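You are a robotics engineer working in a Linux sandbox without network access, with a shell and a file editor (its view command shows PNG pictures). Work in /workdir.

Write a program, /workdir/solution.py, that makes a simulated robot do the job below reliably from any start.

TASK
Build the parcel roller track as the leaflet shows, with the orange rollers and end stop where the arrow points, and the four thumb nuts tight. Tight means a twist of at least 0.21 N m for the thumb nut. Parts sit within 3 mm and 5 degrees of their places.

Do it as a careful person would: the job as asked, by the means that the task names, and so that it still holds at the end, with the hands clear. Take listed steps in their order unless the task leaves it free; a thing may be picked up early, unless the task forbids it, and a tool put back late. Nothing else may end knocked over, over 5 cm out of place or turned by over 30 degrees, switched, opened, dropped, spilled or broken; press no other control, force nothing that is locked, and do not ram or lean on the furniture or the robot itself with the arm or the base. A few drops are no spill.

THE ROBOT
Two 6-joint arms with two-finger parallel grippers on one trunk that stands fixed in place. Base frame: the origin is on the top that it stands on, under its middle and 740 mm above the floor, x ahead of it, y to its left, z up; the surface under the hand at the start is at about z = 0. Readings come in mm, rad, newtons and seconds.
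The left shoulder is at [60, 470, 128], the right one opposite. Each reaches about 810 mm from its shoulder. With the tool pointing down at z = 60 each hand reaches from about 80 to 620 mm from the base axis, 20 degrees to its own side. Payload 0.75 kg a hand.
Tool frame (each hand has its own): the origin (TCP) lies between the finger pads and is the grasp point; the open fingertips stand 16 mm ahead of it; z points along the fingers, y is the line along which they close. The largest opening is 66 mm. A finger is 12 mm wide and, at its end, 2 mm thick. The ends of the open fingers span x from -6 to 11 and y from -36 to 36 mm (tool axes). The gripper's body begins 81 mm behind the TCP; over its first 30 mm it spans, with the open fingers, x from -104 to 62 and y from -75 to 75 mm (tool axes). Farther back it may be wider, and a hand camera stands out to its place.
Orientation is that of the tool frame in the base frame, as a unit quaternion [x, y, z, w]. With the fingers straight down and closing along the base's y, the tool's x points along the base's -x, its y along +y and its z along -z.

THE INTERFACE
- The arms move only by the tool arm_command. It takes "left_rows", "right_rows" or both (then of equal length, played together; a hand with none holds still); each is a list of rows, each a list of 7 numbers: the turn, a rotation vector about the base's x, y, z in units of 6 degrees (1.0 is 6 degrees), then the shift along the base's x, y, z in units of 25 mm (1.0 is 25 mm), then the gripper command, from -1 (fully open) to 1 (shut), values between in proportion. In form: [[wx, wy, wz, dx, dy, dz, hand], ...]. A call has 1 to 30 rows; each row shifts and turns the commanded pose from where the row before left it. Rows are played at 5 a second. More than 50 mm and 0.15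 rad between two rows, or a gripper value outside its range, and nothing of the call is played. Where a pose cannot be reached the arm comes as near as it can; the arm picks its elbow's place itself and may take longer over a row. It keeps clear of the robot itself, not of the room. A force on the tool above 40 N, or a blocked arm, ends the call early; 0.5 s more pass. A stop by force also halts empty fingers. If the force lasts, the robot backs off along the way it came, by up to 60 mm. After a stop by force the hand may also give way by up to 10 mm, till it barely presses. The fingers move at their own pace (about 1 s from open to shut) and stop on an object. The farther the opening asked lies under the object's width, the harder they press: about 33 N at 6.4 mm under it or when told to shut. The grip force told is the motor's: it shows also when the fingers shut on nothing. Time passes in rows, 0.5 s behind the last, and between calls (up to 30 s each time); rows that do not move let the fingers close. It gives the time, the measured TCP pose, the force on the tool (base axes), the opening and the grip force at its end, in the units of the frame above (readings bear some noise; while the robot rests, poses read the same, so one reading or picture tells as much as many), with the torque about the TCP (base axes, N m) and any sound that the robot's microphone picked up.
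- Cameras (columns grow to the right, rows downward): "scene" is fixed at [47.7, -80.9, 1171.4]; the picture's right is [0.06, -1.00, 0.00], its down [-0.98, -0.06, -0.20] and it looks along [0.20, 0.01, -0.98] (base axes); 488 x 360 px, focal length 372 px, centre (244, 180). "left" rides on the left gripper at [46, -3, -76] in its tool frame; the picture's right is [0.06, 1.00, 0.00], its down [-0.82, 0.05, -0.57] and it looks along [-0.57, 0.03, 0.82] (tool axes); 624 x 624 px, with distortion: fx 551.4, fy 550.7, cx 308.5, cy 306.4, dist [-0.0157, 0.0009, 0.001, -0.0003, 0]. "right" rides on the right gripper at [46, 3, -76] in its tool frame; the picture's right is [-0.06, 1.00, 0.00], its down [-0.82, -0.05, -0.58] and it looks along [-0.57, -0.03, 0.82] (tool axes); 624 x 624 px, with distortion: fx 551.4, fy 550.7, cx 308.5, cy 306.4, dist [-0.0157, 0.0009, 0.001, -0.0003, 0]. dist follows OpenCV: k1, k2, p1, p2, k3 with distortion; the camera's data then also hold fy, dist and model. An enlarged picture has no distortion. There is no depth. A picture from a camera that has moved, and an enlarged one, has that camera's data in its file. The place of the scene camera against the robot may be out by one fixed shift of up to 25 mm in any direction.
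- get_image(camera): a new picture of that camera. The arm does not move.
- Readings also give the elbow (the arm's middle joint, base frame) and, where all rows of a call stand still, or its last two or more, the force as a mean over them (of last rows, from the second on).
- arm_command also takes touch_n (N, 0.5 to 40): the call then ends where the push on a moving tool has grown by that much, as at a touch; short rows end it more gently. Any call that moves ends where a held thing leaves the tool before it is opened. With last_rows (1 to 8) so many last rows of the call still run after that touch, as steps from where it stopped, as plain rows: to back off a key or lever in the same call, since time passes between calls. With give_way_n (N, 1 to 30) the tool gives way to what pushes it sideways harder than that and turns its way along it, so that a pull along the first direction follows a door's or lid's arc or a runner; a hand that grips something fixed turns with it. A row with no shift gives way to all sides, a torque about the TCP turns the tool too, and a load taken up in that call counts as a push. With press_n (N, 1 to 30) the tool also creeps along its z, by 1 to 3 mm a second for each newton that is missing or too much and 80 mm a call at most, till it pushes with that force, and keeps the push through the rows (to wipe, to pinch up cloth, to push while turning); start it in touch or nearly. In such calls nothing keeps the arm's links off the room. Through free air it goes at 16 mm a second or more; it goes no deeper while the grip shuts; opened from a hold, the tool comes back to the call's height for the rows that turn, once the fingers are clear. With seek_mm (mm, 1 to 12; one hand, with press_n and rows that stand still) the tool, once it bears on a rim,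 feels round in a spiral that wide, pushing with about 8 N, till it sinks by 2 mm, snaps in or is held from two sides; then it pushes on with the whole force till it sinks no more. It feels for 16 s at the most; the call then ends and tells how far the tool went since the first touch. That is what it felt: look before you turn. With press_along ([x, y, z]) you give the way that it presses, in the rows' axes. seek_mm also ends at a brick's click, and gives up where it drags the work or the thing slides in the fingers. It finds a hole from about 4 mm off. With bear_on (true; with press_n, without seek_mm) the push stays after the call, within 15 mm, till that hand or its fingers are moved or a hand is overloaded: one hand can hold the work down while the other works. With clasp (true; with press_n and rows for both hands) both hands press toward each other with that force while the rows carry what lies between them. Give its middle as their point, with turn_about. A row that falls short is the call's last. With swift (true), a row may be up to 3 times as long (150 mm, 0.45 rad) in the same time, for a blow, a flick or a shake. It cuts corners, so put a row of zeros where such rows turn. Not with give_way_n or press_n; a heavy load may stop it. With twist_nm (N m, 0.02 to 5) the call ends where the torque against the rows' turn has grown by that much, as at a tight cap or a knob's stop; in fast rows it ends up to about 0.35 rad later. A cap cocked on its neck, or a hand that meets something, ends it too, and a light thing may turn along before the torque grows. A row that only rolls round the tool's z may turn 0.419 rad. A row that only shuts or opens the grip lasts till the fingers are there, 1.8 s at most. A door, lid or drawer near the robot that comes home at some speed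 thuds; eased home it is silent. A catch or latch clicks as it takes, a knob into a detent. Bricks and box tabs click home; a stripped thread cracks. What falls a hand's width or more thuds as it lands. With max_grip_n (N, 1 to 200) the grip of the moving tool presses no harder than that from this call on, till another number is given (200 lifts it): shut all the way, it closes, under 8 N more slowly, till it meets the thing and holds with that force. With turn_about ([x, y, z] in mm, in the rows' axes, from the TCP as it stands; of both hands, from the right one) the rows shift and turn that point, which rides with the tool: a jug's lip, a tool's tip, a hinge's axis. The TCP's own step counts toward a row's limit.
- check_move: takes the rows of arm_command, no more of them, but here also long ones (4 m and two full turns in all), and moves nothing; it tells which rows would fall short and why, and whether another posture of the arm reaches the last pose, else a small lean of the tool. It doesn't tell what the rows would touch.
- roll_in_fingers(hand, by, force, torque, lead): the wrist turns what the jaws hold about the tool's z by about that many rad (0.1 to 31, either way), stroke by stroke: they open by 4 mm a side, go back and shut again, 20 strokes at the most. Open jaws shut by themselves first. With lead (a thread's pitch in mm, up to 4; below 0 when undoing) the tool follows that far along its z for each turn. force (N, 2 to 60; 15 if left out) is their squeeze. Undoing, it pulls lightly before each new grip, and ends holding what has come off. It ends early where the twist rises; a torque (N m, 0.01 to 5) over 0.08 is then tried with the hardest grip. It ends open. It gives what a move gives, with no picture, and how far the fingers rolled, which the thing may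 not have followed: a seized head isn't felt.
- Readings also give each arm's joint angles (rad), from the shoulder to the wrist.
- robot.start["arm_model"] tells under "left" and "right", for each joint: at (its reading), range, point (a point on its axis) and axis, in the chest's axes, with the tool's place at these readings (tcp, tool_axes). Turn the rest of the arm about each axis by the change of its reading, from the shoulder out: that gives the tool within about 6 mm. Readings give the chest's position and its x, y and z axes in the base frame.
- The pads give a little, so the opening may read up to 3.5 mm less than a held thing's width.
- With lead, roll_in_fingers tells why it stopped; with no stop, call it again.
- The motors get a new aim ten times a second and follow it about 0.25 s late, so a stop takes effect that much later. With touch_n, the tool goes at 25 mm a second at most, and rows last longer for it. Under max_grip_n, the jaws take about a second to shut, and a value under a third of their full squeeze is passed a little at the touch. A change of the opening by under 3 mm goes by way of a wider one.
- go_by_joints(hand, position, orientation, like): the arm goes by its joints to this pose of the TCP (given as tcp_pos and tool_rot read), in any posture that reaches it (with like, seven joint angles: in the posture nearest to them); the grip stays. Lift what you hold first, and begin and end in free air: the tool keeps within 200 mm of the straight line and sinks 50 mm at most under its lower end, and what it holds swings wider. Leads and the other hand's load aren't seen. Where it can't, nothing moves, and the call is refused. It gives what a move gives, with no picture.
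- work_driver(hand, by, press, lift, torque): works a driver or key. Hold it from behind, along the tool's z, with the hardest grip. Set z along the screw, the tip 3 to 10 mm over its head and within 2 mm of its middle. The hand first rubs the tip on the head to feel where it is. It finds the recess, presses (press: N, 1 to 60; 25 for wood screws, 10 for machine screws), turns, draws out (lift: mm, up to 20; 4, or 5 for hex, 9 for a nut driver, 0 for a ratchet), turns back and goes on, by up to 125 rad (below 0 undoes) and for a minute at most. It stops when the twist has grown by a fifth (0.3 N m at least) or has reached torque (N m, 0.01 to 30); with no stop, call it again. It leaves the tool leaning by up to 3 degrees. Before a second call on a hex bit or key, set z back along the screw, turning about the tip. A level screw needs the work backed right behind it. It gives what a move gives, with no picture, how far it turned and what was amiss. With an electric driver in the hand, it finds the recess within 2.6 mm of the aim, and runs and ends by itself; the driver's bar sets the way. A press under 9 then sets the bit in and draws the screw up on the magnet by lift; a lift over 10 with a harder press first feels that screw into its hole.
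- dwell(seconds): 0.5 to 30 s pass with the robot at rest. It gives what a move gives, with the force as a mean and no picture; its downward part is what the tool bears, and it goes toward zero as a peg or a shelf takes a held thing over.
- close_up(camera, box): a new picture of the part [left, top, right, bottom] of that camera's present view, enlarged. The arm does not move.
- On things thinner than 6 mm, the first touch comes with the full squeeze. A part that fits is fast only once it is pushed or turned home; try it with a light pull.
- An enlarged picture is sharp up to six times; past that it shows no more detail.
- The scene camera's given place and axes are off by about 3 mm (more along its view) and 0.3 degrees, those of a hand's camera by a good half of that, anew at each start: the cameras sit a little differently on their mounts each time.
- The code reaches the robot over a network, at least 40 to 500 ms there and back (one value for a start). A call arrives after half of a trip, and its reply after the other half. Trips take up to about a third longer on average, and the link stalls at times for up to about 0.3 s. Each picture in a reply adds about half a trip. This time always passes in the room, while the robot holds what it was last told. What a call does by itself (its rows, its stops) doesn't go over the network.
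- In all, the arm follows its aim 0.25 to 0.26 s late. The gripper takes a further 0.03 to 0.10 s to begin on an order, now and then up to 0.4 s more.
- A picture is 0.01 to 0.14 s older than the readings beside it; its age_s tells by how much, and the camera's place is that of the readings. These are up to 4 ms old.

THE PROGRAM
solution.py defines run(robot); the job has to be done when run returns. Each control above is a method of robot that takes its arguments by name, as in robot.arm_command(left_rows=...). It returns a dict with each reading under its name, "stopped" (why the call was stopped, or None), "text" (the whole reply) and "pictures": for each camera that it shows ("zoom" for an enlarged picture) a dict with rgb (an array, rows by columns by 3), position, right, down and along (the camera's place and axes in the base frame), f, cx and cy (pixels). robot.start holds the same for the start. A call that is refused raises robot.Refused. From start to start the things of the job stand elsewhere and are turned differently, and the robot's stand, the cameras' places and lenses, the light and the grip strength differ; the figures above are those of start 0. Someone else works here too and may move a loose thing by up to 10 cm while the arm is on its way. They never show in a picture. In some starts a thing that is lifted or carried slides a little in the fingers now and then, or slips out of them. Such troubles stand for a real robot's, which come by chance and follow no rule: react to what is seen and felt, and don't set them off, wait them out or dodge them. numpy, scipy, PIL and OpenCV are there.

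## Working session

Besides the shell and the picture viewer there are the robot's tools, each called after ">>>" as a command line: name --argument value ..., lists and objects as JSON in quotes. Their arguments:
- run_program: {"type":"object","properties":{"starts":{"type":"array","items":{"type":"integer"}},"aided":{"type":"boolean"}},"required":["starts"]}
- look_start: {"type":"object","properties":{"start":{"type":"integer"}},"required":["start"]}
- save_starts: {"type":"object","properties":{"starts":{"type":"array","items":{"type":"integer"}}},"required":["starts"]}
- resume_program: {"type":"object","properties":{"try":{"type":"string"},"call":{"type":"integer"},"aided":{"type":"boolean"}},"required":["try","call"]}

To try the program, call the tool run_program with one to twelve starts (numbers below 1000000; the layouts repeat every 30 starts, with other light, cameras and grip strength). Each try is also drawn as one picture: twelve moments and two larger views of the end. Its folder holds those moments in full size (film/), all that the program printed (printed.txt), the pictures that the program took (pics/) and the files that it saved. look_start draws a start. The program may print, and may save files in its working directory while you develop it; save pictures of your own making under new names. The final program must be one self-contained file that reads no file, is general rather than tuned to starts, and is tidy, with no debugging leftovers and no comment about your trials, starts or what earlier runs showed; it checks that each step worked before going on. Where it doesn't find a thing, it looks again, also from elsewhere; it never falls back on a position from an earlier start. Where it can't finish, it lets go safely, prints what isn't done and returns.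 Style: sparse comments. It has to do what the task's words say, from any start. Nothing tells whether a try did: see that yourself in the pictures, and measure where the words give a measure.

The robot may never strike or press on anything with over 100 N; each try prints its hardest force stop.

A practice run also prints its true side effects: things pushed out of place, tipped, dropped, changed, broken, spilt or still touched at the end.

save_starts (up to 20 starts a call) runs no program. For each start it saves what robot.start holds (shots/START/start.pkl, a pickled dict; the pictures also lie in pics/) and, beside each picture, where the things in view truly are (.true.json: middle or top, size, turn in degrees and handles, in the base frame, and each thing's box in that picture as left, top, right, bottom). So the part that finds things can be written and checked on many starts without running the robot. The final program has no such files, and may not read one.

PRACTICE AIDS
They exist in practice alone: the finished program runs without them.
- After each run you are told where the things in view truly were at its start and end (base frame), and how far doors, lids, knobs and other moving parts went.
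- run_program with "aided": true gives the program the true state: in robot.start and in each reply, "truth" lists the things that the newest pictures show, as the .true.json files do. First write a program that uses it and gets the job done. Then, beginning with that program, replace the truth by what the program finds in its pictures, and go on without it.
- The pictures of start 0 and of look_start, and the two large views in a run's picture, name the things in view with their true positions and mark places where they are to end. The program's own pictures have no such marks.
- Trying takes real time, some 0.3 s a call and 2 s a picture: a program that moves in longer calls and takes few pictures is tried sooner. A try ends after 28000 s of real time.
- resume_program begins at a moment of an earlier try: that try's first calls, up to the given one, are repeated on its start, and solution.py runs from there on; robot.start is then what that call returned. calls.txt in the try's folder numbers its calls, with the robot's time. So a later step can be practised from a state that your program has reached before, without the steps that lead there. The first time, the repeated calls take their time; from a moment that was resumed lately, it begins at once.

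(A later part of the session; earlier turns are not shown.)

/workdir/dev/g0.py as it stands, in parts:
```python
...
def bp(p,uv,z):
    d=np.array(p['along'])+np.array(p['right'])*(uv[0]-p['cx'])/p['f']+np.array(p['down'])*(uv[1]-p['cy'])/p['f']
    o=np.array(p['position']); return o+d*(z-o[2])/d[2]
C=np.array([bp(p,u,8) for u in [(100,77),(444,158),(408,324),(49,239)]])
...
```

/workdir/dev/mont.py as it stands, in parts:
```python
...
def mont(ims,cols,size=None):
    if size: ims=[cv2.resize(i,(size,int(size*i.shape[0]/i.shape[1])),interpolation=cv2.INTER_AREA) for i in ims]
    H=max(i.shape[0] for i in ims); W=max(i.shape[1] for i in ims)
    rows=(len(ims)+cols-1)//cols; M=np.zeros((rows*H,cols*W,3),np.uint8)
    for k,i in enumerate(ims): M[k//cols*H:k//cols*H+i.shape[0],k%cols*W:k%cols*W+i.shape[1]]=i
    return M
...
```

```bash
cd /workdir; cat runs/006_start0/printed.txt
```

```text
s 3.6 cmd [0. 0. 0.] read [-0.3  0.7  3.4] rot [-0.4   0.73  0.4 ] F [0.6, -0.2, 2.3]
zero 4.4 cmd [0. 0. 0.] read [-0.3  0.7  3.2] rot [-0.4   0.73  0.4 ] F [0.0, 0.2, 1.9]
zero 5.2 cmd [0. 0. 0.] read [-0.4  0.7  3.1] rot [-0.4   0.73  0.4 ] F [-0.7, -0.5, 0.7]
zero 6.0 cmd [0. 0. 0.] read [-0.4  0.8  2.9] rot [-0.49  0.81  0.4 ] F [0.5, -0.5, 1.1]
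zero 6.7 cmd [0. 0. 0.] read [-0.5  1.1  2.7] rot [-0.32  0.81  0.4 ] F [-0.3, -0.6, 1.5]
dw 9.3 cmd [0. 0. 0.] read [-0.6  1.2  2.2] rot [-0.32  0.81  0.32] F [0.0, -0.4, 1.6]
dw 11.8 cmd [0. 0. 0.] read [-0.9  1.2  1.9] rot [-0.24  0.89  0.32] F [0.0, 0.2, 1.0]
dw 14.4 cmd [0. 0. 0.] read [-1.   1.2  1.6] rot [-0.24  0.89  0.32] F [-0.2, 0.7, 0.9]
ax0 15.2 cmd [1. 0. 0.] read [-0.8  1.1  1.1] rot [-0.08  0.89  0.16] F [-0.8, 2.1, -0.6]
ax0 16.1 cmd [2. 0. 0.] read [-0.2  1.3  0.9] rot [-0.08  0.89 -0.  ] F [-0.4, -0.2, 0.8]
ax0 16.9 cmd [3. 0. 0.] read [0.6 1.5 0.2] rot [-0.    0.97 -0.  ] F [-1.1, 1.8, -1.4]
ax0 17.8 cmd [4. 0. 0.] read [0.8 1.4 0.2] rot [-0.    0.97  0.16] F [-1.9, 2.5, -0.9]
ax0 18.7 cmd [5. 0. 0.] read [ 1.8  2.  -0.2] rot [-0.    0.97  0.16] F [-2.0, 3.3, -2.5]
ax0 19.6 cmd [6. 0. 0.] read [2.8 2.2 0. ] rot [-0.    0.97  0.16] F [-1.3, 1.9, -1.0]
ax0 20.5 cmd [7. 0. 0.] read [ 3.5  2.6 -0.2] rot [-0.    0.97  0.16] F [-1.4, 2.1, -1.2]
ax0 21.4 cmd [8. 0. 0.] read [ 4.2  2.1 -0.8] rot [0.08 1.05 0.16] F [-1.8, 3.2, -1.6]
ax0 22.3 cmd [7. 0. 0.] read [ 4.3  2.  -0.7] rot [0.08 1.05 0.16] F [-2.3, 3.2, -1.2]
ax0 23.1 cmd [6. 0. 0.] read [ 4.3  1.9 -0.6] rot [0.08 1.05 0.16] F [-0.9, 0.9, 0.1]
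ax0 24.0 cmd [5. 0. 0.] read [ 4.3  1.9 -0.6] rot [0.08 1.05 0.16] F [0.2, 1.3, 0.3]
ax0 24.9 cmd [4. 0. 0.] read [ 3.1  1.2 -0.6] rot [0.08 1.05 0.16] F [0.6, 0.3, 0.3]
ax0 25.8 cmd [3. 0. 0.] read [ 3.1  1.2 -0.6] rot [0.08 1.05 0.16] F [0.5, 0.0, 0.1]
ax0 26.7 cmd [2. 0. 0.] read [ 2.4  0.8 -0.7] rot [0.08 1.05 0.16] F [0.3, -0.3, 0.3]
ax0 27.5 cmd [1. 0. 0.] read [ 1.4  0.3 -0.7] rot [0.08 1.05 0.16] F [1.0, -1.9, 0.3]
ax0 28.4 cmd [0. 0. 0.] read [ 0.7  0.1 -0.6] rot [0.08 1.05 0.16] F [2.5, -2.2, 0.8]
ax0 29.3 cmd [-1.  0.  0.] read [-0.3 -0.6 -1.1] rot [0.16 1.13 0.16] F [2.6, -2.0, 1.7]
ax0 30.2 cmd [-2.  0.  0.] read [-1.4 -0.1 -1.6] rot [0.24 1.22 0.16] F [2.2, -3.4, 1.4]
ax0 31.1 cmd [-3.  0.  0.] read [-1.5  0.  -1.6] rot [0.24 1.22 0.16] F [3.2, -4.0, 0.6]
ax0 32.0 cmd [-4.  0.  0.] read [-3.  -0.4 -2.1] rot [0.41 1.22 0.16] F [1.9, -3.5, 1.6]
ax0 32.8 cmd [-3.  0.  0.] read [-3.4  0.2 -2.7] rot [0.49 1.3  0.16] F [2.6, -3.9, 0.8]
ax0 33.7 cmd [-2.  0.  0.] read [-3.4  0.3 -2.7] rot [0.49 1.3  0.16] F [1.5, -2.2, 0.3]
ax0 34.6 cmd [-1.  0.  0.] read [-3.1  0.5 -2.7] rot [ 0.49  1.3  -0.  ] F [0.4, 0.0, -1.7]
ax0 35.5 cmd [0. 0. 0.] read [-2.7  0.7 -2.6] rot [ 0.32  1.3  -0.  ] F [-0.2, 0.1, -0.8]
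ax1 36.4 cmd [0. 1. 0.] read [-1.8  1.  -2.3] rot [ 0.32  1.3  -0.  ] F [-0.1, -1.6, 0.0]
ax1 37.2 cmd [0. 2. 0.] read [-1.3  1.3 -2.3] rot [ 0.32  1.3  -0.  ] F [2.2, -2.9, 1.2]
ax1 38.1 cmd [0. 3. 0.] read [-0.8  1.8 -2.8] rot [ 0.32  1.3  -0.  ] F [2.2, -2.6, 0.4]
ax1 39.0 cmd [0. 4. 0.] read [-0.4  2.6 -2.5] rot [0.32 1.3  0.16] F [1.4, -4.4, 1.1]
ax1 39.9 cmd [0. 5. 0.] read [-0.9  3.6 -3.3] rot [ 0.49  1.3  -0.  ] F [2.7, -4.0, 1.4]
ax1 40.8 cmd [0. 6. 0.] read [-1.4  4.6 -2.9] rot [ 0.49  1.3  -0.  ] F [2.2, -4.6, 0.1]
ax1 41.8 cmd [0. 7. 0.] read [-0.8  6.4 -2.6] rot [0.32 1.3  0.16] F [1.3, -3.2, 1.4]
ax1 42.7 cmd [0. 8. 0.] read [-1.3  7.4 -3.2] rot [0.49 1.46 0.16] F [2.6, -4.6, 0.8]
ax1 43.6 cmd [0. 7. 0.] read [-1.4  7.6 -3.2] rot [0.49 1.46 0.16] F [1.9, -3.1, 0.5]
ax1 44.5 cmd [0. 6. 0.] read [-1.4  7.6 -3.2] rot [0.49 1.3  0.16] F [0.1, -0.9, -0.5]
ax1 45.3 cmd [0. 5. 0.] read [-1.4  7.6 -3.1] rot [0.49 1.3  0.16] F [0.7, 0.4, -1.2]
ax1 46.2 cmd [0. 4. 0.] read [-1.4  7.5 -2.9] rot [0.49 1.3  0.16] F [-0.1, 1.5, -1.7]
ax1 47.1 cmd [0. 3. 0.] read [-2.4  6.  -2.1] rot [0.24 1.22 0.16] F [-1.5, 2.4, -2.2]
ax1 48.0 cmd [0. 2. 0.] read [-2.3  5.1 -1.3] rot [0.08 1.05 0.16] F [-0.7, 3.7, -1.7]
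ax1 48.8 cmd [0. 1. 0.] read [-2.1  4.1 -1.2] rot [0.08 1.05 0.16] F [-0.7, 3.0, -1.0]
ax1 49.7 cmd [0. 0. 0.] read [-1.5  3.  -0.8] rot [-0.    1.13  0.16] F [-2.5, 2.3, -1.9]
ax1 50.6 cmd [ 0. -1.  0.] read [-1.3  2.3 -0.6] rot [-0.    1.13  0.16] F [-2.1, 3.5, -1.3]
ax1 51.5 cmd [ 0. -2.  0.] read [-1.5  1.7 -0.6] rot [0.08 1.05 0.16] F [-1.2, 3.1, -1.2]
ax1 52.3 cmd [ 0. -3.  0.] read [-0.8  0.  -0.6] rot [-0.    1.13  0.16] F [-1.2, 2.9, -1.7]
ax1 53.2 cmd [ 0. -4.  0.] read [-0.7 -0.8 -0.4] rot [-0.    1.13  0.16] F [-1.9, 3.0, -1.3]
ax1 54.1 cmd [ 0. -3.  0.] read [-0.8 -1.1 -0.6] rot [0.08 1.05 0.16] F [-1.5, 2.2, -1.4]
ax1 55.0 cmd [ 0. -2.  0.] read [-0.8 -1.2 -0.5] rot [-0.    1.13  0.16] F [-1.2, 0.7, -1.2]
ax1 55.8 cmd [ 0. -1.  0.] read [-0.8 -1.2 -0.5] rot [-0.    1.13  0.16] F [0.2, -1.2, -0.8]
ax1 56.7 cmd [0. 0. 0.] read [-0.5 -0.9 -0.5] rot [-0.    1.13 -0.  ] F [0.3, -1.3, 1.1]
ax2 57.6 cmd [0. 0. 1.] read [-0.7 -0.6 -0.5] rot [ 0.08  1.05 -0.  ] F [0.5, -2.8, -0.8]
ax2 58.5 cmd [0. 0. 2.] read [-1.3  0.4 -0.4] rot [ 0.24  1.22 -0.  ] F [0.2, -0.3, -0.8]
ax2 59.3 cmd [0. 0. 3.] read [-1.3  0.4 -0.3] rot [ 0.24  1.22 -0.  ] F [1.4, -1.2, -1.0]
ax2 60.2 cmd [0. 0. 4.] read [-1.6  0.9  0.1] rot [ 0.49  1.3  -0.  ] F [-0.1, -0.1, -1.8]
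ax2 61.1 cmd [0. 0. 5.] read [-1.9  1.4  0.3] rot [ 0.57  1.38 -0.  ] F [0.5, 0.6, -1.2]
ax2 62.0 cmd [0. 0. 6.] read [-1.9  1.4  0.5] rot [ 0.57  1.38 -0.  ] F [-0.6, 0.5, -2.5]
ax2 62.8 cmd [0. 0. 7.] read [-2.1  1.8  1.3] rot [ 0.73  1.54 -0.  ] F [0.2, 1.2, -2.7]
ax2 63.7 cmd [0. 0. 8.] read [-1.8  1.6  2.3] rot [ 0.73  1.54 -0.  ] F [0.6, 0.7, -1.8]
ax2 64.6 cmd [0. 0. 7.] read [-1.8  1.5  2.5] rot [ 0.57  1.38 -0.  ] F [-0.2, 0.3, -0.7]
ax2 65.5 cmd [0. 0. 6.] read [-1.7  1.3  2.7] rot [ 0.57  1.38 -0.  ] F [0.7, -0.4, -0.8]
ax2 66.4 cmd [0. 0. 5.] read [-1.4  1.1  2.6] rot [ 0.32  1.3  -0.  ] F [1.3, -0.4, 0.4]
ax2 67.2 cmd [0. 0. 4.] read [-1.1  0.6  2.6] rot [ 0.32  1.13 -0.  ] F [1.2, -1.3, 0.6]
ax2 68.1 cmd [0. 0. 3.] read [-1.   0.   2.7] rot [ 0.08  1.22 -0.  ] F [0.5, -2.6, 1.3]
ax2 69.0 cmd [0. 0. 2.] read [-0.9 -0.1  1.9] rot [ 0.08  1.05 -0.  ] F [1.1, -1.6, 1.8]
ax2 69.9 cmd [0. 0. 1.] read [-0.9 -0.2  1.1] rot [ 0.08  1.05 -0.  ] F [0.9, -2.7, 1.2]
ax2 70.8 cmd [0. 0. 0.] read [-0.8 -0.3  0.6] rot [-0.    1.13 -0.  ] F [0.7, -2.5, 1.6]
ax2 71.6 cmd [ 0.  0. -1.] read [-0.8 -0.2 -0.6] rot [-0.    1.13  0.16] F [1.7, -2.9, 1.9]
ax2 72.5 cmd [ 0.  0. -2.] read [-0.9  0.2 -1.8] rot [-0.    0.97  0.16] F [1.5, -1.9, 1.5]
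ax2 73.4 cmd [ 0.  0. -3.] read [-1.   0.3 -1.9] rot [-0.    1.13  0.16] F [1.5, -1.8, 1.2]
ax2 74.2 cmd [ 0.  0. -4.] read [-0.9  0.2 -2.9] rot [-0.    0.97  0.16] F [0.7, -2.2, 1.3]
ax2 75.1 cmd [ 0.  0. -3.] read [-1.   0.2 -3. ] rot [-0.    1.13  0.16] F [1.2, -1.5, 1.1]
ax2 76.0 cmd [ 0.  0. -2.] read [-1.   0.4 -3.1] rot [-0.    1.13  0.16] F [-0.4, 0.8, -0.2]
ax2 76.9 cmd [ 0.  0. -1.] read [-1.1  0.4 -3. ] rot [-0.    1.13  0.16] F [0.7, 1.0, 0.5]
ax2 77.8 cmd [0. 0. 0.] read [-1.3  0.9 -3.1] rot [0.08 1.22 0.16] F [-0.1, 1.1, -0.5]
```

```bash
cd /workdir; cat > dev/v0.py <<'E'
import numpy as np, cv2
from scipy.spatial.transform import Rotation as Ro

def rot(v): return Ro.from_rotvec(v).as_matrix()
def pose(p=(0,0,0),R=None):
    T=np.eye(4); T[:3,3]=p
    if R is not None: T[:3,:3]=R
    return T
def inv(T): return pose(-T[:3,:3].T@T[:3,3],T[:3,:3].T)
def exp6(x): return pose(x[:3],rot(x[3:]))
def log6(T): return np.r_[T[:3,3],Ro.from_matrix(T[:3,:3]).as_rotvec()]
def apply(T,X): return X@T[:3,:3].T+T[:3,3]
def unit(v): return v/np.maximum(np.linalg.norm(v,axis=-1,keepdims=True),1e-12)
def flat(x,y,z,deg): return pose((x,y,z),rot([0,0,np.radians(deg)]))
TABLE,BED,RED,BLUE,YELLOW,BLACK,STEEL,ORANGE,WOOD,BRASS,ROBOT,HOLE=range(12)
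AXES={'z':np.eye(3),'y':np.array([[1,0,0],[0,0,1],[0,-1,0.]]),'x':np.array([[0,1,0],[0,0,1],[1,0,0.]])}
SOLID,ROD,DECAL=0,1,2
def circle(r,n=32,c=(0,0)):
    a=np.arange(n)*2*np.pi/n
    return np.c_[np.cos(a),np.sin(a)]*r+c
def rect(x0,x1,y0,y1): return np.array([[x0,y0],[x1,y0],[x1,y1],[x0,y1]],float)
class Shape:
    def __init__(s): s.rows=[]; s.solids=[]; s.count=0; s.names=[]
    def edge(s,a,b,n1,n2,mat,kind=SOLID,r=0.,n=None,name=''):
        a,b=np.array(a,float),np.array(b,float); L=np.linalg.norm(b-a)
        s.rows.append(np.r_[a,b,n1,n2,mat,kind,r]); s.names.append(name)
    def solid(s,poly,lo,hi,mat,axis='z'):
        M=AXES[axis]; d=unit(np.roll(poly,-1,0)-poly); n=np.c_[d[:,1],-d[:,0]]
        N=np.vstack([np.c_[n,np.zeros(len(n))],[[0,0,1],[0,0,-1]]])
        s.solids.append((N@M,np.r_[(n*poly).sum(1),hi,-lo],mat))
    def outline(s,poly,lo,hi,mat,axis='z',sides=True,ends=(1,1),r=0.,name=''):
        M=AXES[axis]; m=len(poly); d=unit(np.roll(poly,-1,0)-poly); n=np.c_[d[:,1],-d[:,0],np.zeros(m)]@M
        for i in range(m):
            a,b=poly[i],poly[(i+1)%m]
            for z,sg,on in((lo,-1,ends[0]),(hi,1,ends[1])):
                if on: s.edge(np.r_[a,z]@M,np.r_[b,z]@M,n[i],sg*M[2],mat,r=r,name=name+('%d'%i if sides else '')+'-+'[sg>0])
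            if sides and d[i-1,0]*d[i,1]-d[i-1,1]*d[i,0]>0:
                s.edge(np.r_[a,lo]@M,np.r_[a,hi]@M,n[i-1],n[i],mat,r=r,name=name+'v%d'%i)
    def box(s,poly,lo,hi,mat,r=0.,name='',**k):
        s.solid(poly,lo,hi,mat); s.outline(poly,lo,hi,mat,r=r,name=name,**k)
    def rod(s,rad,lo,hi,mat,c=(0,0),axis='z',ends=(1,1),r=0.,name=''):
        M=AXES[axis]; s.solid(circle(rad*1.02,12,c),lo,hi,mat,axis)
        s.outline(circle(rad,32,c),lo,hi,mat,axis,False,ends,r,name)
        for a,b in((lo,hi),(hi,lo)): s.edge(np.r_[c,a]@M,np.r_[c,b]@M,M[0],M[1],mat,ROD,rad,name=name+'rod')
    def decal(s,poly,z,mat,name='',each=False):
        for i,(a,b) in enumerate(zip(poly,np.roll(poly,-1,0))):
            d=unit(b-a); s.edge(np.r_[a,z],np.r_[b,z],[0,0,1],[d[1],-d[0],0],mat,DECAL,name=name+(str(i) if each else ''))
    def done(s):
        s.E=E=np.array(s.rows); L=np.linalg.norm(E[:,3:6]-E[:,:3],axis=1); n=np.maximum(1,np.round(L)).astype(int)
        s.eid=np.repeat(np.arange(len(E)),n); s.t=np.concatenate([(np.arange(k)+.5)/k for k in n]); s.step=(L/n)[s.eid]
        s.rank=(np.arange(len(s.t))*0.6180339887)%1
        return s
    def points(s,eid,t,eye):
        """edge points as seen from eye: position, tangent, outward direction, visible, crease"""
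        E=s.E[eid]; X=E[:,:3]+(E[:,3:6]-E[:,:3])*t[:,None]; d=unit(E[:,3:6]-E[:,:3])
        n1,n2,kind,r=E[:,6:9],E[:,9:12],E[:,13],E[:,14:15]
        v=unit(eye-X); f1,f2=(n1*v).sum(1),(n2*v).sum(1); o=unit(np.cross(d,v))
        so=kind==SOLID; de=kind==DECAL; crease=so&(f1>0)&(f2>0)
        ref=np.where(crease[:,None],n1-n2,np.where(de[:,None],n2,n1+n2))
        o=np.where(((o*ref).sum(1)<0)[:,None]&(kind!=ROD)[:,None],-o,o)
        vis=(kind==ROD)|(de&(f1>.15))|(so&((f1>0)|(f2>0)))
        centre=X-np.where(so[:,None],r*(n1+n2)/(1+(n1*n2).sum(1))[:,None],0)
        X=centre+r*np.where(crease[:,None],unit(n1+n2),o)
        return X,d,o,vis,crease,np.minimum(abs(f1),abs(f2))
G0=dict(bt=8,sx=142,sy=60,sr=4,tip=115,hb=55,hw=30,sw=10,tail=-108,az=8.1,br=.6,
        pitch=36,nw=3.75,nd=10,ch=1.5,rh=4.75,rr=.3,gh=4.75,gr=.3,
        sw2=9,st=12,sh=4.75,bl=30,bw=13,bh=24,bur=2.,sph=4.75,spr=9.5,nr=14,nh=4.3,nz=15,
        ror=10,rol=47,cap=50,capr=9,pin=3,sc=1)
def shapes(g):
    S={}
    s=Shape(); s.box(rect(-160,160,-75,75),0,g['bt'],BED,r=g['br'],name='plate')
    A=np.array([[g['tail'],-g['sw']],[g['hb'],-g['sw']],[g['hb'],-g['hw']],[g['tip'],0],[g['hb'],g['hw']],[g['hb'],g['sw']],[g['tail'],g['sw']]])
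    s.decal(A,g['az'],RED,'arrow',True)
    s.solid(A[[0,1,5,6]],0,g['az'],RED); s.solid(A[[2,3,4]],0,g['az'],RED)
    for a in(-1,1):
        for b in(-1,1): s.rod(g['sr'],g['bt'],78,STEEL,(a*g['sx'],b*g['sy']),ends=(0,1),r=g['sc']*1.7,name='stud')
    S['bed']=s.done()
    s=Shape(); P=[(-156,0),(156,0),(156,30)]; w,c,d=g['nw'],g['ch'],30-g['nd']; xs=g['pitch']*np.arange(3,-4,-1)
    for x in xs: P+=[(x+w+c,30),(x+w,30-c),(x+w,d),(x-w,d),(x-w,30-c),(x-w-c,30)]
    P+=[(-156,30)]
    s.outline(np.array(P,float),-9,9,BLUE,'y',r=g['rr'],name='r'); s.solid(rect(-156,156,0,d),-9,9,BLUE,'y')
    for a,b in zip(np.r_[xs+w,-156],np.r_[156,xs-w]):
        ca,cb=(c if a>-150 else .01),(c if b<150 else .01)
        s.solid(np.array([(a,d),(b,d),(b,30-cb),(b-cb,30),(a+ca,30),(a,30-ca)]),-9,9,BLUE,'y')
    for a in(-1,1): s.decal(circle(g['rh'],32,(a*g['sx'],0)),30,HOLE,'hole')
    S['rail']=s.done()
    s=Shape(); s.box(rect(-156,156,-8,8),0,16,YELLOW,r=g['gr'],name='bar')
    for a in(-1,1): s.decal(circle(g['gh'],32,(a*g['sx'],0)),16,HOLE,'hole')
    S['bar']=s.done()
    s=Shape(); s.box(rect(-74,74,-g['sw2'],g['sw2']),0,g['st'],RED,r=g['gr'],name='red')
    s.box(rect(-g['bl'],g['bl'],-g['bw'],g['bw']),0,g['bh'],BLACK,r=g['bur'],name='bump')
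    for a in(-1,1): s.decal(circle(g['sh'],32,(a*g['sy'],0)),g['st'],HOLE,'hole')
    S['stop']=s.done()
    s=Shape(); s.rod(g['spr'],0,12,BLACK,r=.4,name='sp'); s.decal(circle(g['sph']),12,HOLE,'hole'); S['spacer']=s.done()
    s=Shape(); s.rod(g['nr'],0,g['nz'],BRASS,r=.6,name='nut'); s.decal(circle(g['nh']),g['nz'],HOLE,'hole'); S['nut']=s.done()
    for k,m in(('steel',STEEL),('orange',ORANGE)):
        s=Shape(); s.rod(g['ror'],-g['rol'],g['rol'],m,axis='x',r=.5,name='body')
        s.rod(g['capr'],-g['cap'],g['cap'],BLACK,axis='x',r=.3,name='cap'); s.rod(g['pin'],-66,66,STEEL,axis='x',r=.4,name='pin'); S[k]=s.done()
    return S
class View:
    def __init__(s,p):
        s.rgb=p['rgb']; s.h,s.w=s.rgb.shape[:2]; s.f=np.array([p['f'],p.get('fy',p['f'])]); s.c=np.array([p['cx'],p['cy']])-.5
        s.k=np.array(p.get('dist',np.zeros(5)),float)
        U,_,V=np.linalg.svd(np.c_[p['right'],p['down'],p['along']]); s.T=pose(p['position'],U@V)
        s.img=s.rgb.astype(np.float32)
    def px(s,Xc):
        x=Xc[:,:2]/np.maximum(Xc[:,2:],1e-3); r2=np.minimum((x*x).sum(1,keepdims=True),4); k=s.k
        t=2*x*(x@k[[3,2]])[:,None]+r2*k[[3,2]]
        return (x*(1+r2*(k[0]+r2*k[1]))+t)*s.f+s.c
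    def rays(s,u):
        x=(u-s.c)/s.f
        for _ in range(3): x=x+(u-s.px(np.c_[x,np.ones(len(x))]))/s.f
        return np.c_[x,np.ones(len(x))]
def cast(o,D,bodies):
    dz=np.minimum(D[:,2],-1e-6); depth=-o[2]/dz; mat=np.zeros(len(D),int); who=np.full(len(D),-1)
    for i,(sh,T) in enumerate(bodies):
        ob=(o-T[:3,3])@T[:3,:3]; Db=D@T[:3,:3]
        for N,c,m in sh.solids:
            den=Db@N.T; den[abs(den)<1e-9]=1e-9; t=(c-N@ob)/den
            a=np.where(den<0,t,0).max(1); b=np.where(den>0,t,1e9).min(1)
            hit=(a<b)&(a<depth)&(a>0); depth[hit]=a[hit]; mat[hit]=m; who[hit]=i
    return depth,mat,who
def samples(v,Tc,bodies,use,gap=6,mask=None):
    out=[]; Ti=inv(Tc)
    for i in use:
        sh,T=bodies[i]; eye=apply(inv(T),Tc[:3,3])
        X,d,o,vis,cr,gz=sh.points(sh.eid,sh.t,eye); M=Ti@T; Xc=apply(M,X); u=v.px(Xc)
        tg=(v.px(apply(M,X+d*.1))-u)*10; L=np.linalg.norm(tg,axis=1)
        ok=vis&(Xc[:,2]>20)&(u[:,0]>4)&(u[:,1]>4)&(u[:,0]<v.w-5)&(u[:,1]<v.h-5)&(sh.rank<L*sh.step/gap)
        n=unit(np.c_[tg[:,1],-tg[:,0]]); n*=np.sign(((v.px(apply(M,X+o*.1))-u)*n).sum(1))[:,None]
        out.append(np.c_[np.full(len(X),i),sh.eid,sh.t,X,u,n,Xc[:,2],cr,sh.E[sh.eid,12:14],gz][ok])
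    A=np.vstack(out); S=dict(body=A[:,0].astype(int),eid=A[:,1].astype(int),t=A[:,2],X=A[:,3:6],u=A[:,6:8],n=A[:,8:10],z=A[:,10],crease=A[:,11]>0,mat=A[:,12].astype(int),kind=A[:,13].astype(int),gz=A[:,14])
    m=len(A); off=np.maximum(2.5,0.6*v.f[0]/S['z'])[:,None]
    D=v.rays(np.vstack([S['u']-off*S['n'],S['u']+off*S['n'],S['u']]))@Tc[:3,:3].T
    dep,mat,who=cast(Tc[:3,3],D,bodies)
    S['mi'],S['mo']=mat[:m].copy(),mat[m:2*m].copy()
    de=S['kind']==DECAL
    ok=(who[:m]==S['body'])&((S['mi']==S['mat'])|de)&(dep[2*m:]>S['z']-np.where(S['kind']==ROD,12,4))&((dep[m:2*m]>S['z']-3)|(who[m:2*m]==S['body']))
    ok&=np.where(S['crease'],S['mo']==S['mat'],(S['mo']!=S['mat']))
    S['mi']=S['mat']
    if mask is not None:
        ok&=mask[S['u'][:,1].astype(int),S['u'][:,0].astype(int)]==0
    return {k:a[ok] for k,a in S.items()}
def profiles(v,S,R):
    k=np.arange(-R,R+1,dtype=np.float32); n=S['n'].astype(np.float32); u=S['u'].astype(np.float32); P=0
    for a in(-1.2,0,1.2):
        P=P+cv2.remap(v.img,u[:,:1]+n[:,:1]*k+a*n[:,1:],u[:,1:]+n[:,1:]*k-a*n[:,:1],cv2.INTER_LINEAR,borderMode=cv2.BORDER_REPLICATE)
    return P/3
def search0(v,S,R):
    P=profiles(v,S,R+3); g=np.linalg.norm(P[:,2:]-P[:,:-2],axis=2)/2
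    k=np.arange(-R-2,R+3); sc=g*np.exp(-.5*(k/(R*.8))**2); sc[:,:2]=0; sc[:,-2:]=0
    j=sc.argmax(1); i=np.arange(len(j)); a,b,c=g[i,j-1],g[i,j],g[i,(j+1)%g.shape[1]]
    ok=(b>2.5)&(b>=a)&(b>=c)
    return k[j]+.5*(a-c)/np.minimum(a-2*b+c,-1e-6),ok,b
def draw(v,S,d=None,ok=None,sc=2):
    im=cv2.resize(v.rgb[:,:,::-1],None,fx=sc,fy=sc,interpolation=cv2.INTER_CUBIC)
    for i,u in enumerate(S['u']):
        col=(0,255,0) if ok is None or ok[i] else (0,0,255)
        cv2.circle(im,tuple(np.round(((u+.5)*sc-.5)*16).astype(int)),16,col,-1,cv2.LINE_AA,4)
    return im
E
cat > dev/g1.py <<'E'
import sys; sys.path.insert(0,'dev')
from v0 import *; from mont import mont
import pickle
L=pickle.load(open('runs/005_start0/log.pkl','rb'))['log']
names=['bed','rail','rail','bar','bar','stop','spacer','nut','nut','nut','steel','orange','steel','steel']
P0=[(218,5,0,80),(306,244,0,179),(329,-208,0,-7),(355,298,0,4),(381,-270,0,0),(464,29,0,104),(356,67,0,0),(493,162,0,0),(397,158,0,0),(354,-93,0,0),(257,400,24,90),(315,400,24,90),(369,400,24,90),(425,400,24,90)]
SH=shapes(G0); B=[(SH[n],flat(*p)) for n,p in zip(names,P0)]
if __name__=='__main__':
    ims=[]
    for k in [0,2,4,14,20,24]:
        v=View(L[k]['pic']); S=samples(v,v.T,B,range(len(B))); ims.append(draw(v,S,sc=1))
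    cv2.imwrite('view/a.png',mont(ims,3))
E
time python3 dev/g1.py
```

```text
real	0m3.124s
user	0m2.235s
sys	0m0.640s
```

View /workdir/view/a.png

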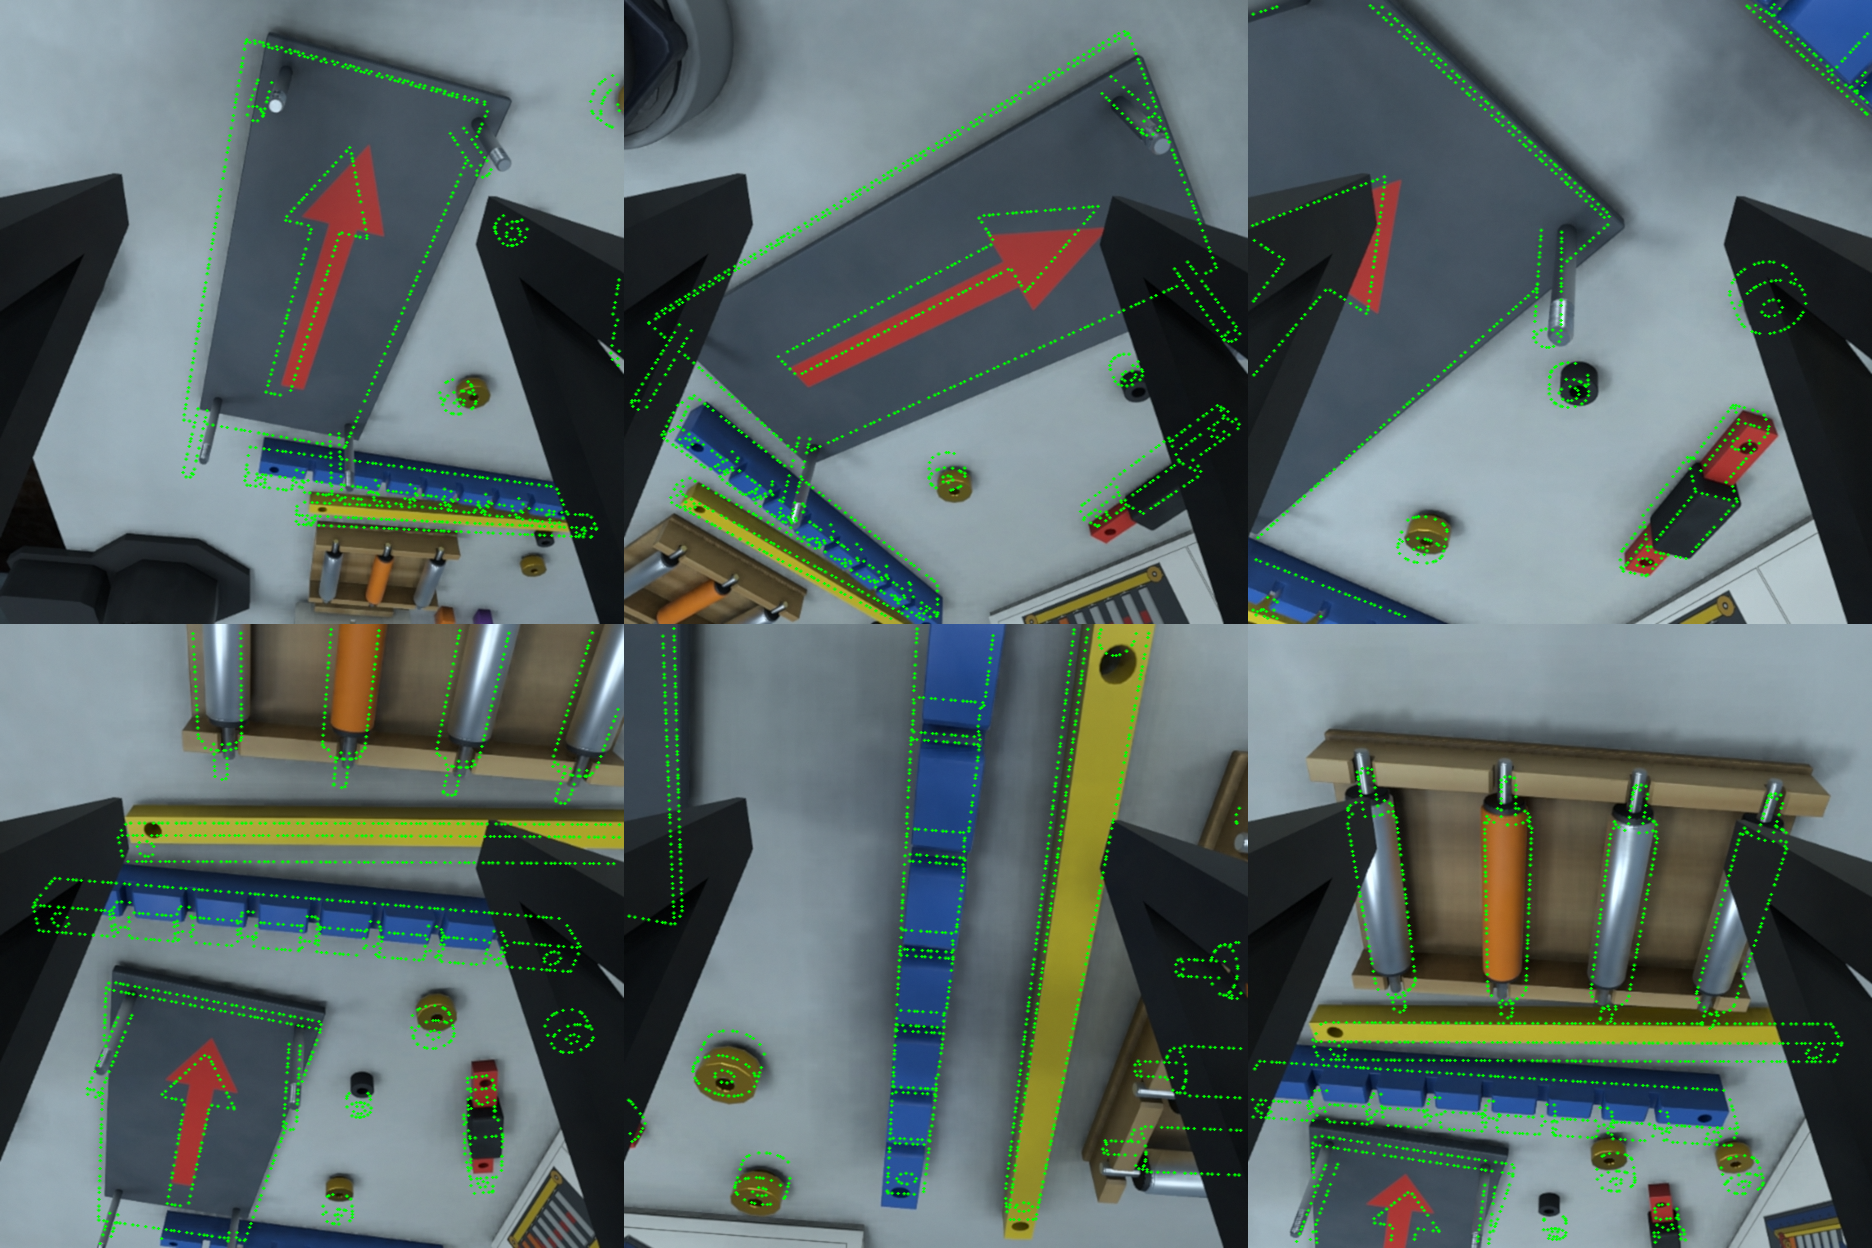

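```bash
cd /workdir; cat >> dev/v0.py <<'E'
# per material: ranges of log(r/g), log(b/g) and brightness, all relative to the table
LOOK=np.array([
 [-.12,.16,-.22,.12,.40,1.5],   # table
 [-.20,.08,-.08,.20,.22,.72],   # bed
 [.60,1.5,-.30,.20,.15,1.1],    # red
 [-.95,-.25,.35,1.0,.08,.95],   # blue
 [.03,.36,-1.5,-.55,.20,1.3],   # yellow
 [-.20,.20,-.20,.20,.0,.36],    # black
 [-.25,.30,-.45,.25,.22,2.2],   # steel
 [.50,1.1,-1.3,-.45,.20,1.2],   # orange
 [.12,.42,-.58,-.22,.18,1.1],   # wood
 [.15,.55,-1.5,-.55,.18,1.3],   # brass
 [-.20,.20,-.20,.20,.0,.45],    # robot
 [-2,2,-2,2,0,2]],np.float32)
def traits(P):
    Q=np.log(np.maximum(P,0)+.04)
    return np.stack([Q[...,0]-Q[...,1],Q[...,2]-Q[...,1],P.mean(-1)],-1)
def like(F,m):
    B=LOOK[m]; d=np.maximum(np.maximum(B[...,::2]-F,F-B[...,1::2]),0)/np.float32([.12,.12,.1])
    return np.exp(-.5*(d*d).sum(-1))
def white(rgb):
    p=rgb[::6,::6].reshape(-1,3).astype(np.float32)+1; l=p.mean(1); s=(p.max(1)-p.min(1))/l
    g=s<.3; q=p[g&(l>np.percentile(l[g],60))&(l<=np.percentile(l[g],92))]
    return np.median(q,0)
def search(v,S,R):
    if not hasattr(v,'white'): v.white=white(v.rgb)
    P=profiles(v,S,R+3)/v.white; F=traits(P)
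    G=(P[:,2:]-P[:,:-2])/2; g=np.linalg.norm(G,axis=2)[:,2:-2]
    Fi,Fo=F[:,:-6],F[:,6:]; mi,mo=S['mi'][:,None],S['mo'][:,None]
    li,lo=like(Fi,mi),like(Fo,mo); 
    other=(S['mi']!=S['mo'])[:,None]&(mi!=STEEL)&(mi!=HOLE)&(mo!=STEEL)
    lo=np.where(other,np.maximum(lo,.3)*(1.05-like(Fo,mi)*(1-lo)),np.maximum(lo,.3*(mi==STEEL)))
    k=np.arange(-R,R+1); gp=np.pad(np.linalg.norm(G,axis=2),((0,0),(0,0)))
    peak=(g>=gp[:,1:-3])&(g>=gp[:,3:-1])
    sc=peak*li*lo*g/(g+.04)*np.exp(-.5*(k/(R*.9))**2)*(g>.012)
    j=sc.argmax(1); i=np.arange(len(j)); a,b,c=gp[i,j+1],gp[i,j+2],gp[i,j+3]
    return k[j]+.5*(a-c)/np.minimum(a-2*b+c,-1e-6),sc[i,j]>.08,sc[i,j]
def jac(v,Tc,Xw,n):
    """d(pixel along n)/d(world point)"""
    Xc=apply(inv(Tc),Xw); z=Xc[:,2:]; a=n*v.f/z
    return np.c_[a,-(a*Xc[:,:2]/z).sum(1)]@Tc[:3,:3].T
def twistJ(g,Xw,T):
    gl=g@T[:3,:3]; return np.c_[gl,np.cross(apply(inv(T),Xw),gl)]
def fitcam(v,Tc,B,use,Rs=(30,30,20,12,8,5,3),mask=None,sig=(8,8,8,.06,.06,.06)):
    T0=Tc.copy(); W=1/np.array(sig)**2
    for R in Rs:
        S=samples(v,Tc,B,use,mask=mask); d,ok,q=search(v,S,R)
        Xw=np.array([apply(B[b][1],x) for b,x in zip(S['body'],S['X'])]); J=-twistJ(jac(v,Tc,Xw,S['n']),Xw,Tc)
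        x=np.zeros(6); x0=log6(inv(T0)@Tc)
        for c in (R*.6,R*.4,R*.25,R*.2,R*.15,R*.15):
            w=ok*q/(1+((d-J@x)/c)**2)**2*.3
            x=np.linalg.solve((J.T*w)@J+np.diag(W),(J.T*w)@d-W*x0)
        Tc=Tc@exp6(x)
    return Tc,S,d-J@x,ok
E
cat > dev/g2.py <<'E'
import sys; sys.path.insert(0,'dev')
from g1 import *
mask=np.zeros((624,624),np.uint8)
cv2.fillPoly(mask,[np.array([(0,190),(126,165),(136,228),(8,545),(0,545)]),np.array([(485,188),(624,232),(624,624),(592,624),(468,245)])],1)
def zmask(p0,pz):
    s=pz['f']/p0['f']; M=np.float32([[s,0,pz['cx']-s*p0['cx']],[0,s,pz['cy']-s*p0['cy']]]); return cv2.warpAffine(mask,M,(624,624))
if __name__=='__main__':
    ims=[]; out={}
    for k in range(0,28,2):
        v=View(L[k]['pic']); T,S,d,ok=fitcam(v,v.T,B,range(len(B)),mask=mask); out[k]=T
        tool=pose(L[k]['read']['left_tcp_pos'],Ro.from_quat(L[k]['read']['left_tool_rot']).as_matrix())
        tt=T@inv(v.T)@tool
        print(k,L[k]['tag'],len(d),ok.mean().round(2),(ok&(abs(d)<1)).mean().round(2),np.round(tt[:3,3]-tool[:3,3],1),np.round(np.degrees(Ro.from_matrix(tt[:3,:3]@tool[:3,:3].T).as_rotvec()),2))
        ims.append(draw(v,samples(v,T,B,range(len(B)),mask=mask),sc=1))
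    pickle.dump(out,open('dev/g2.pkl','wb'))
    cv2.imwrite('view/a.png',mont(ims[:12],4,480))
E
time python3 dev/g2.py
```

```text
0 bed 765 0.97 0.82 [-3.4  3.  -1.2] [-1.57  1.82 -0.13]
2 bed2 903 0.95 0.74 [-5.   3.2  0. ] [-0.85  2.03  0.23]
4 stud 637 0.9 0.69 [-4.3  1.1  0.9] [-1.47  1.18  0.72]
6 stud2 821 0.9 0.63 [-5.1  1.3 -1.7] [-1.02  1.44  0.79]
8 spacer 469 0.89 0.63 [-2.6  0.3 -0.1] [-1.38  0.93  0.81]
10 nut 548 0.91 0.63 [-1.9  0.5  4. ] [-1.45  1.84  0.93]
12 stop 506 0.9 0.78 [-2.8  0.3  3.7] [-1.36  1.27  0.39]
14 rail 1240 0.95 0.69 [-2.7 -2.2  1.4] [-1.83  0.32  0.29]
16 rail2 920 0.95 0.65 [ 0.4 -0.5  0.7] [-2.01  0.93  0.57]
18 rail3 1027 0.94 0.66 [-2.  -0.9  2.9] [-1.24  0.65  0.95]
20 rail4 904 0.63 0.45 [ 5.1 -1.4  4.3] [-0.73  3.06  1.28]
22 rack 719 0.85 0.63 [-6.1 -3.6  1.9] [-1.49 -0.05  0.65]
24 rack2 1229 0.95 0.69 [ 0.1 -1.9  1. ] [-1.9  -0.34  0.64]
26 rack3 1178 0.91 0.66 [-0.2 -1.4  0.8] [-1.95  0.66  0.98]
real	0m13.939s
user	0m13.850s
sys	0m0.332s
```

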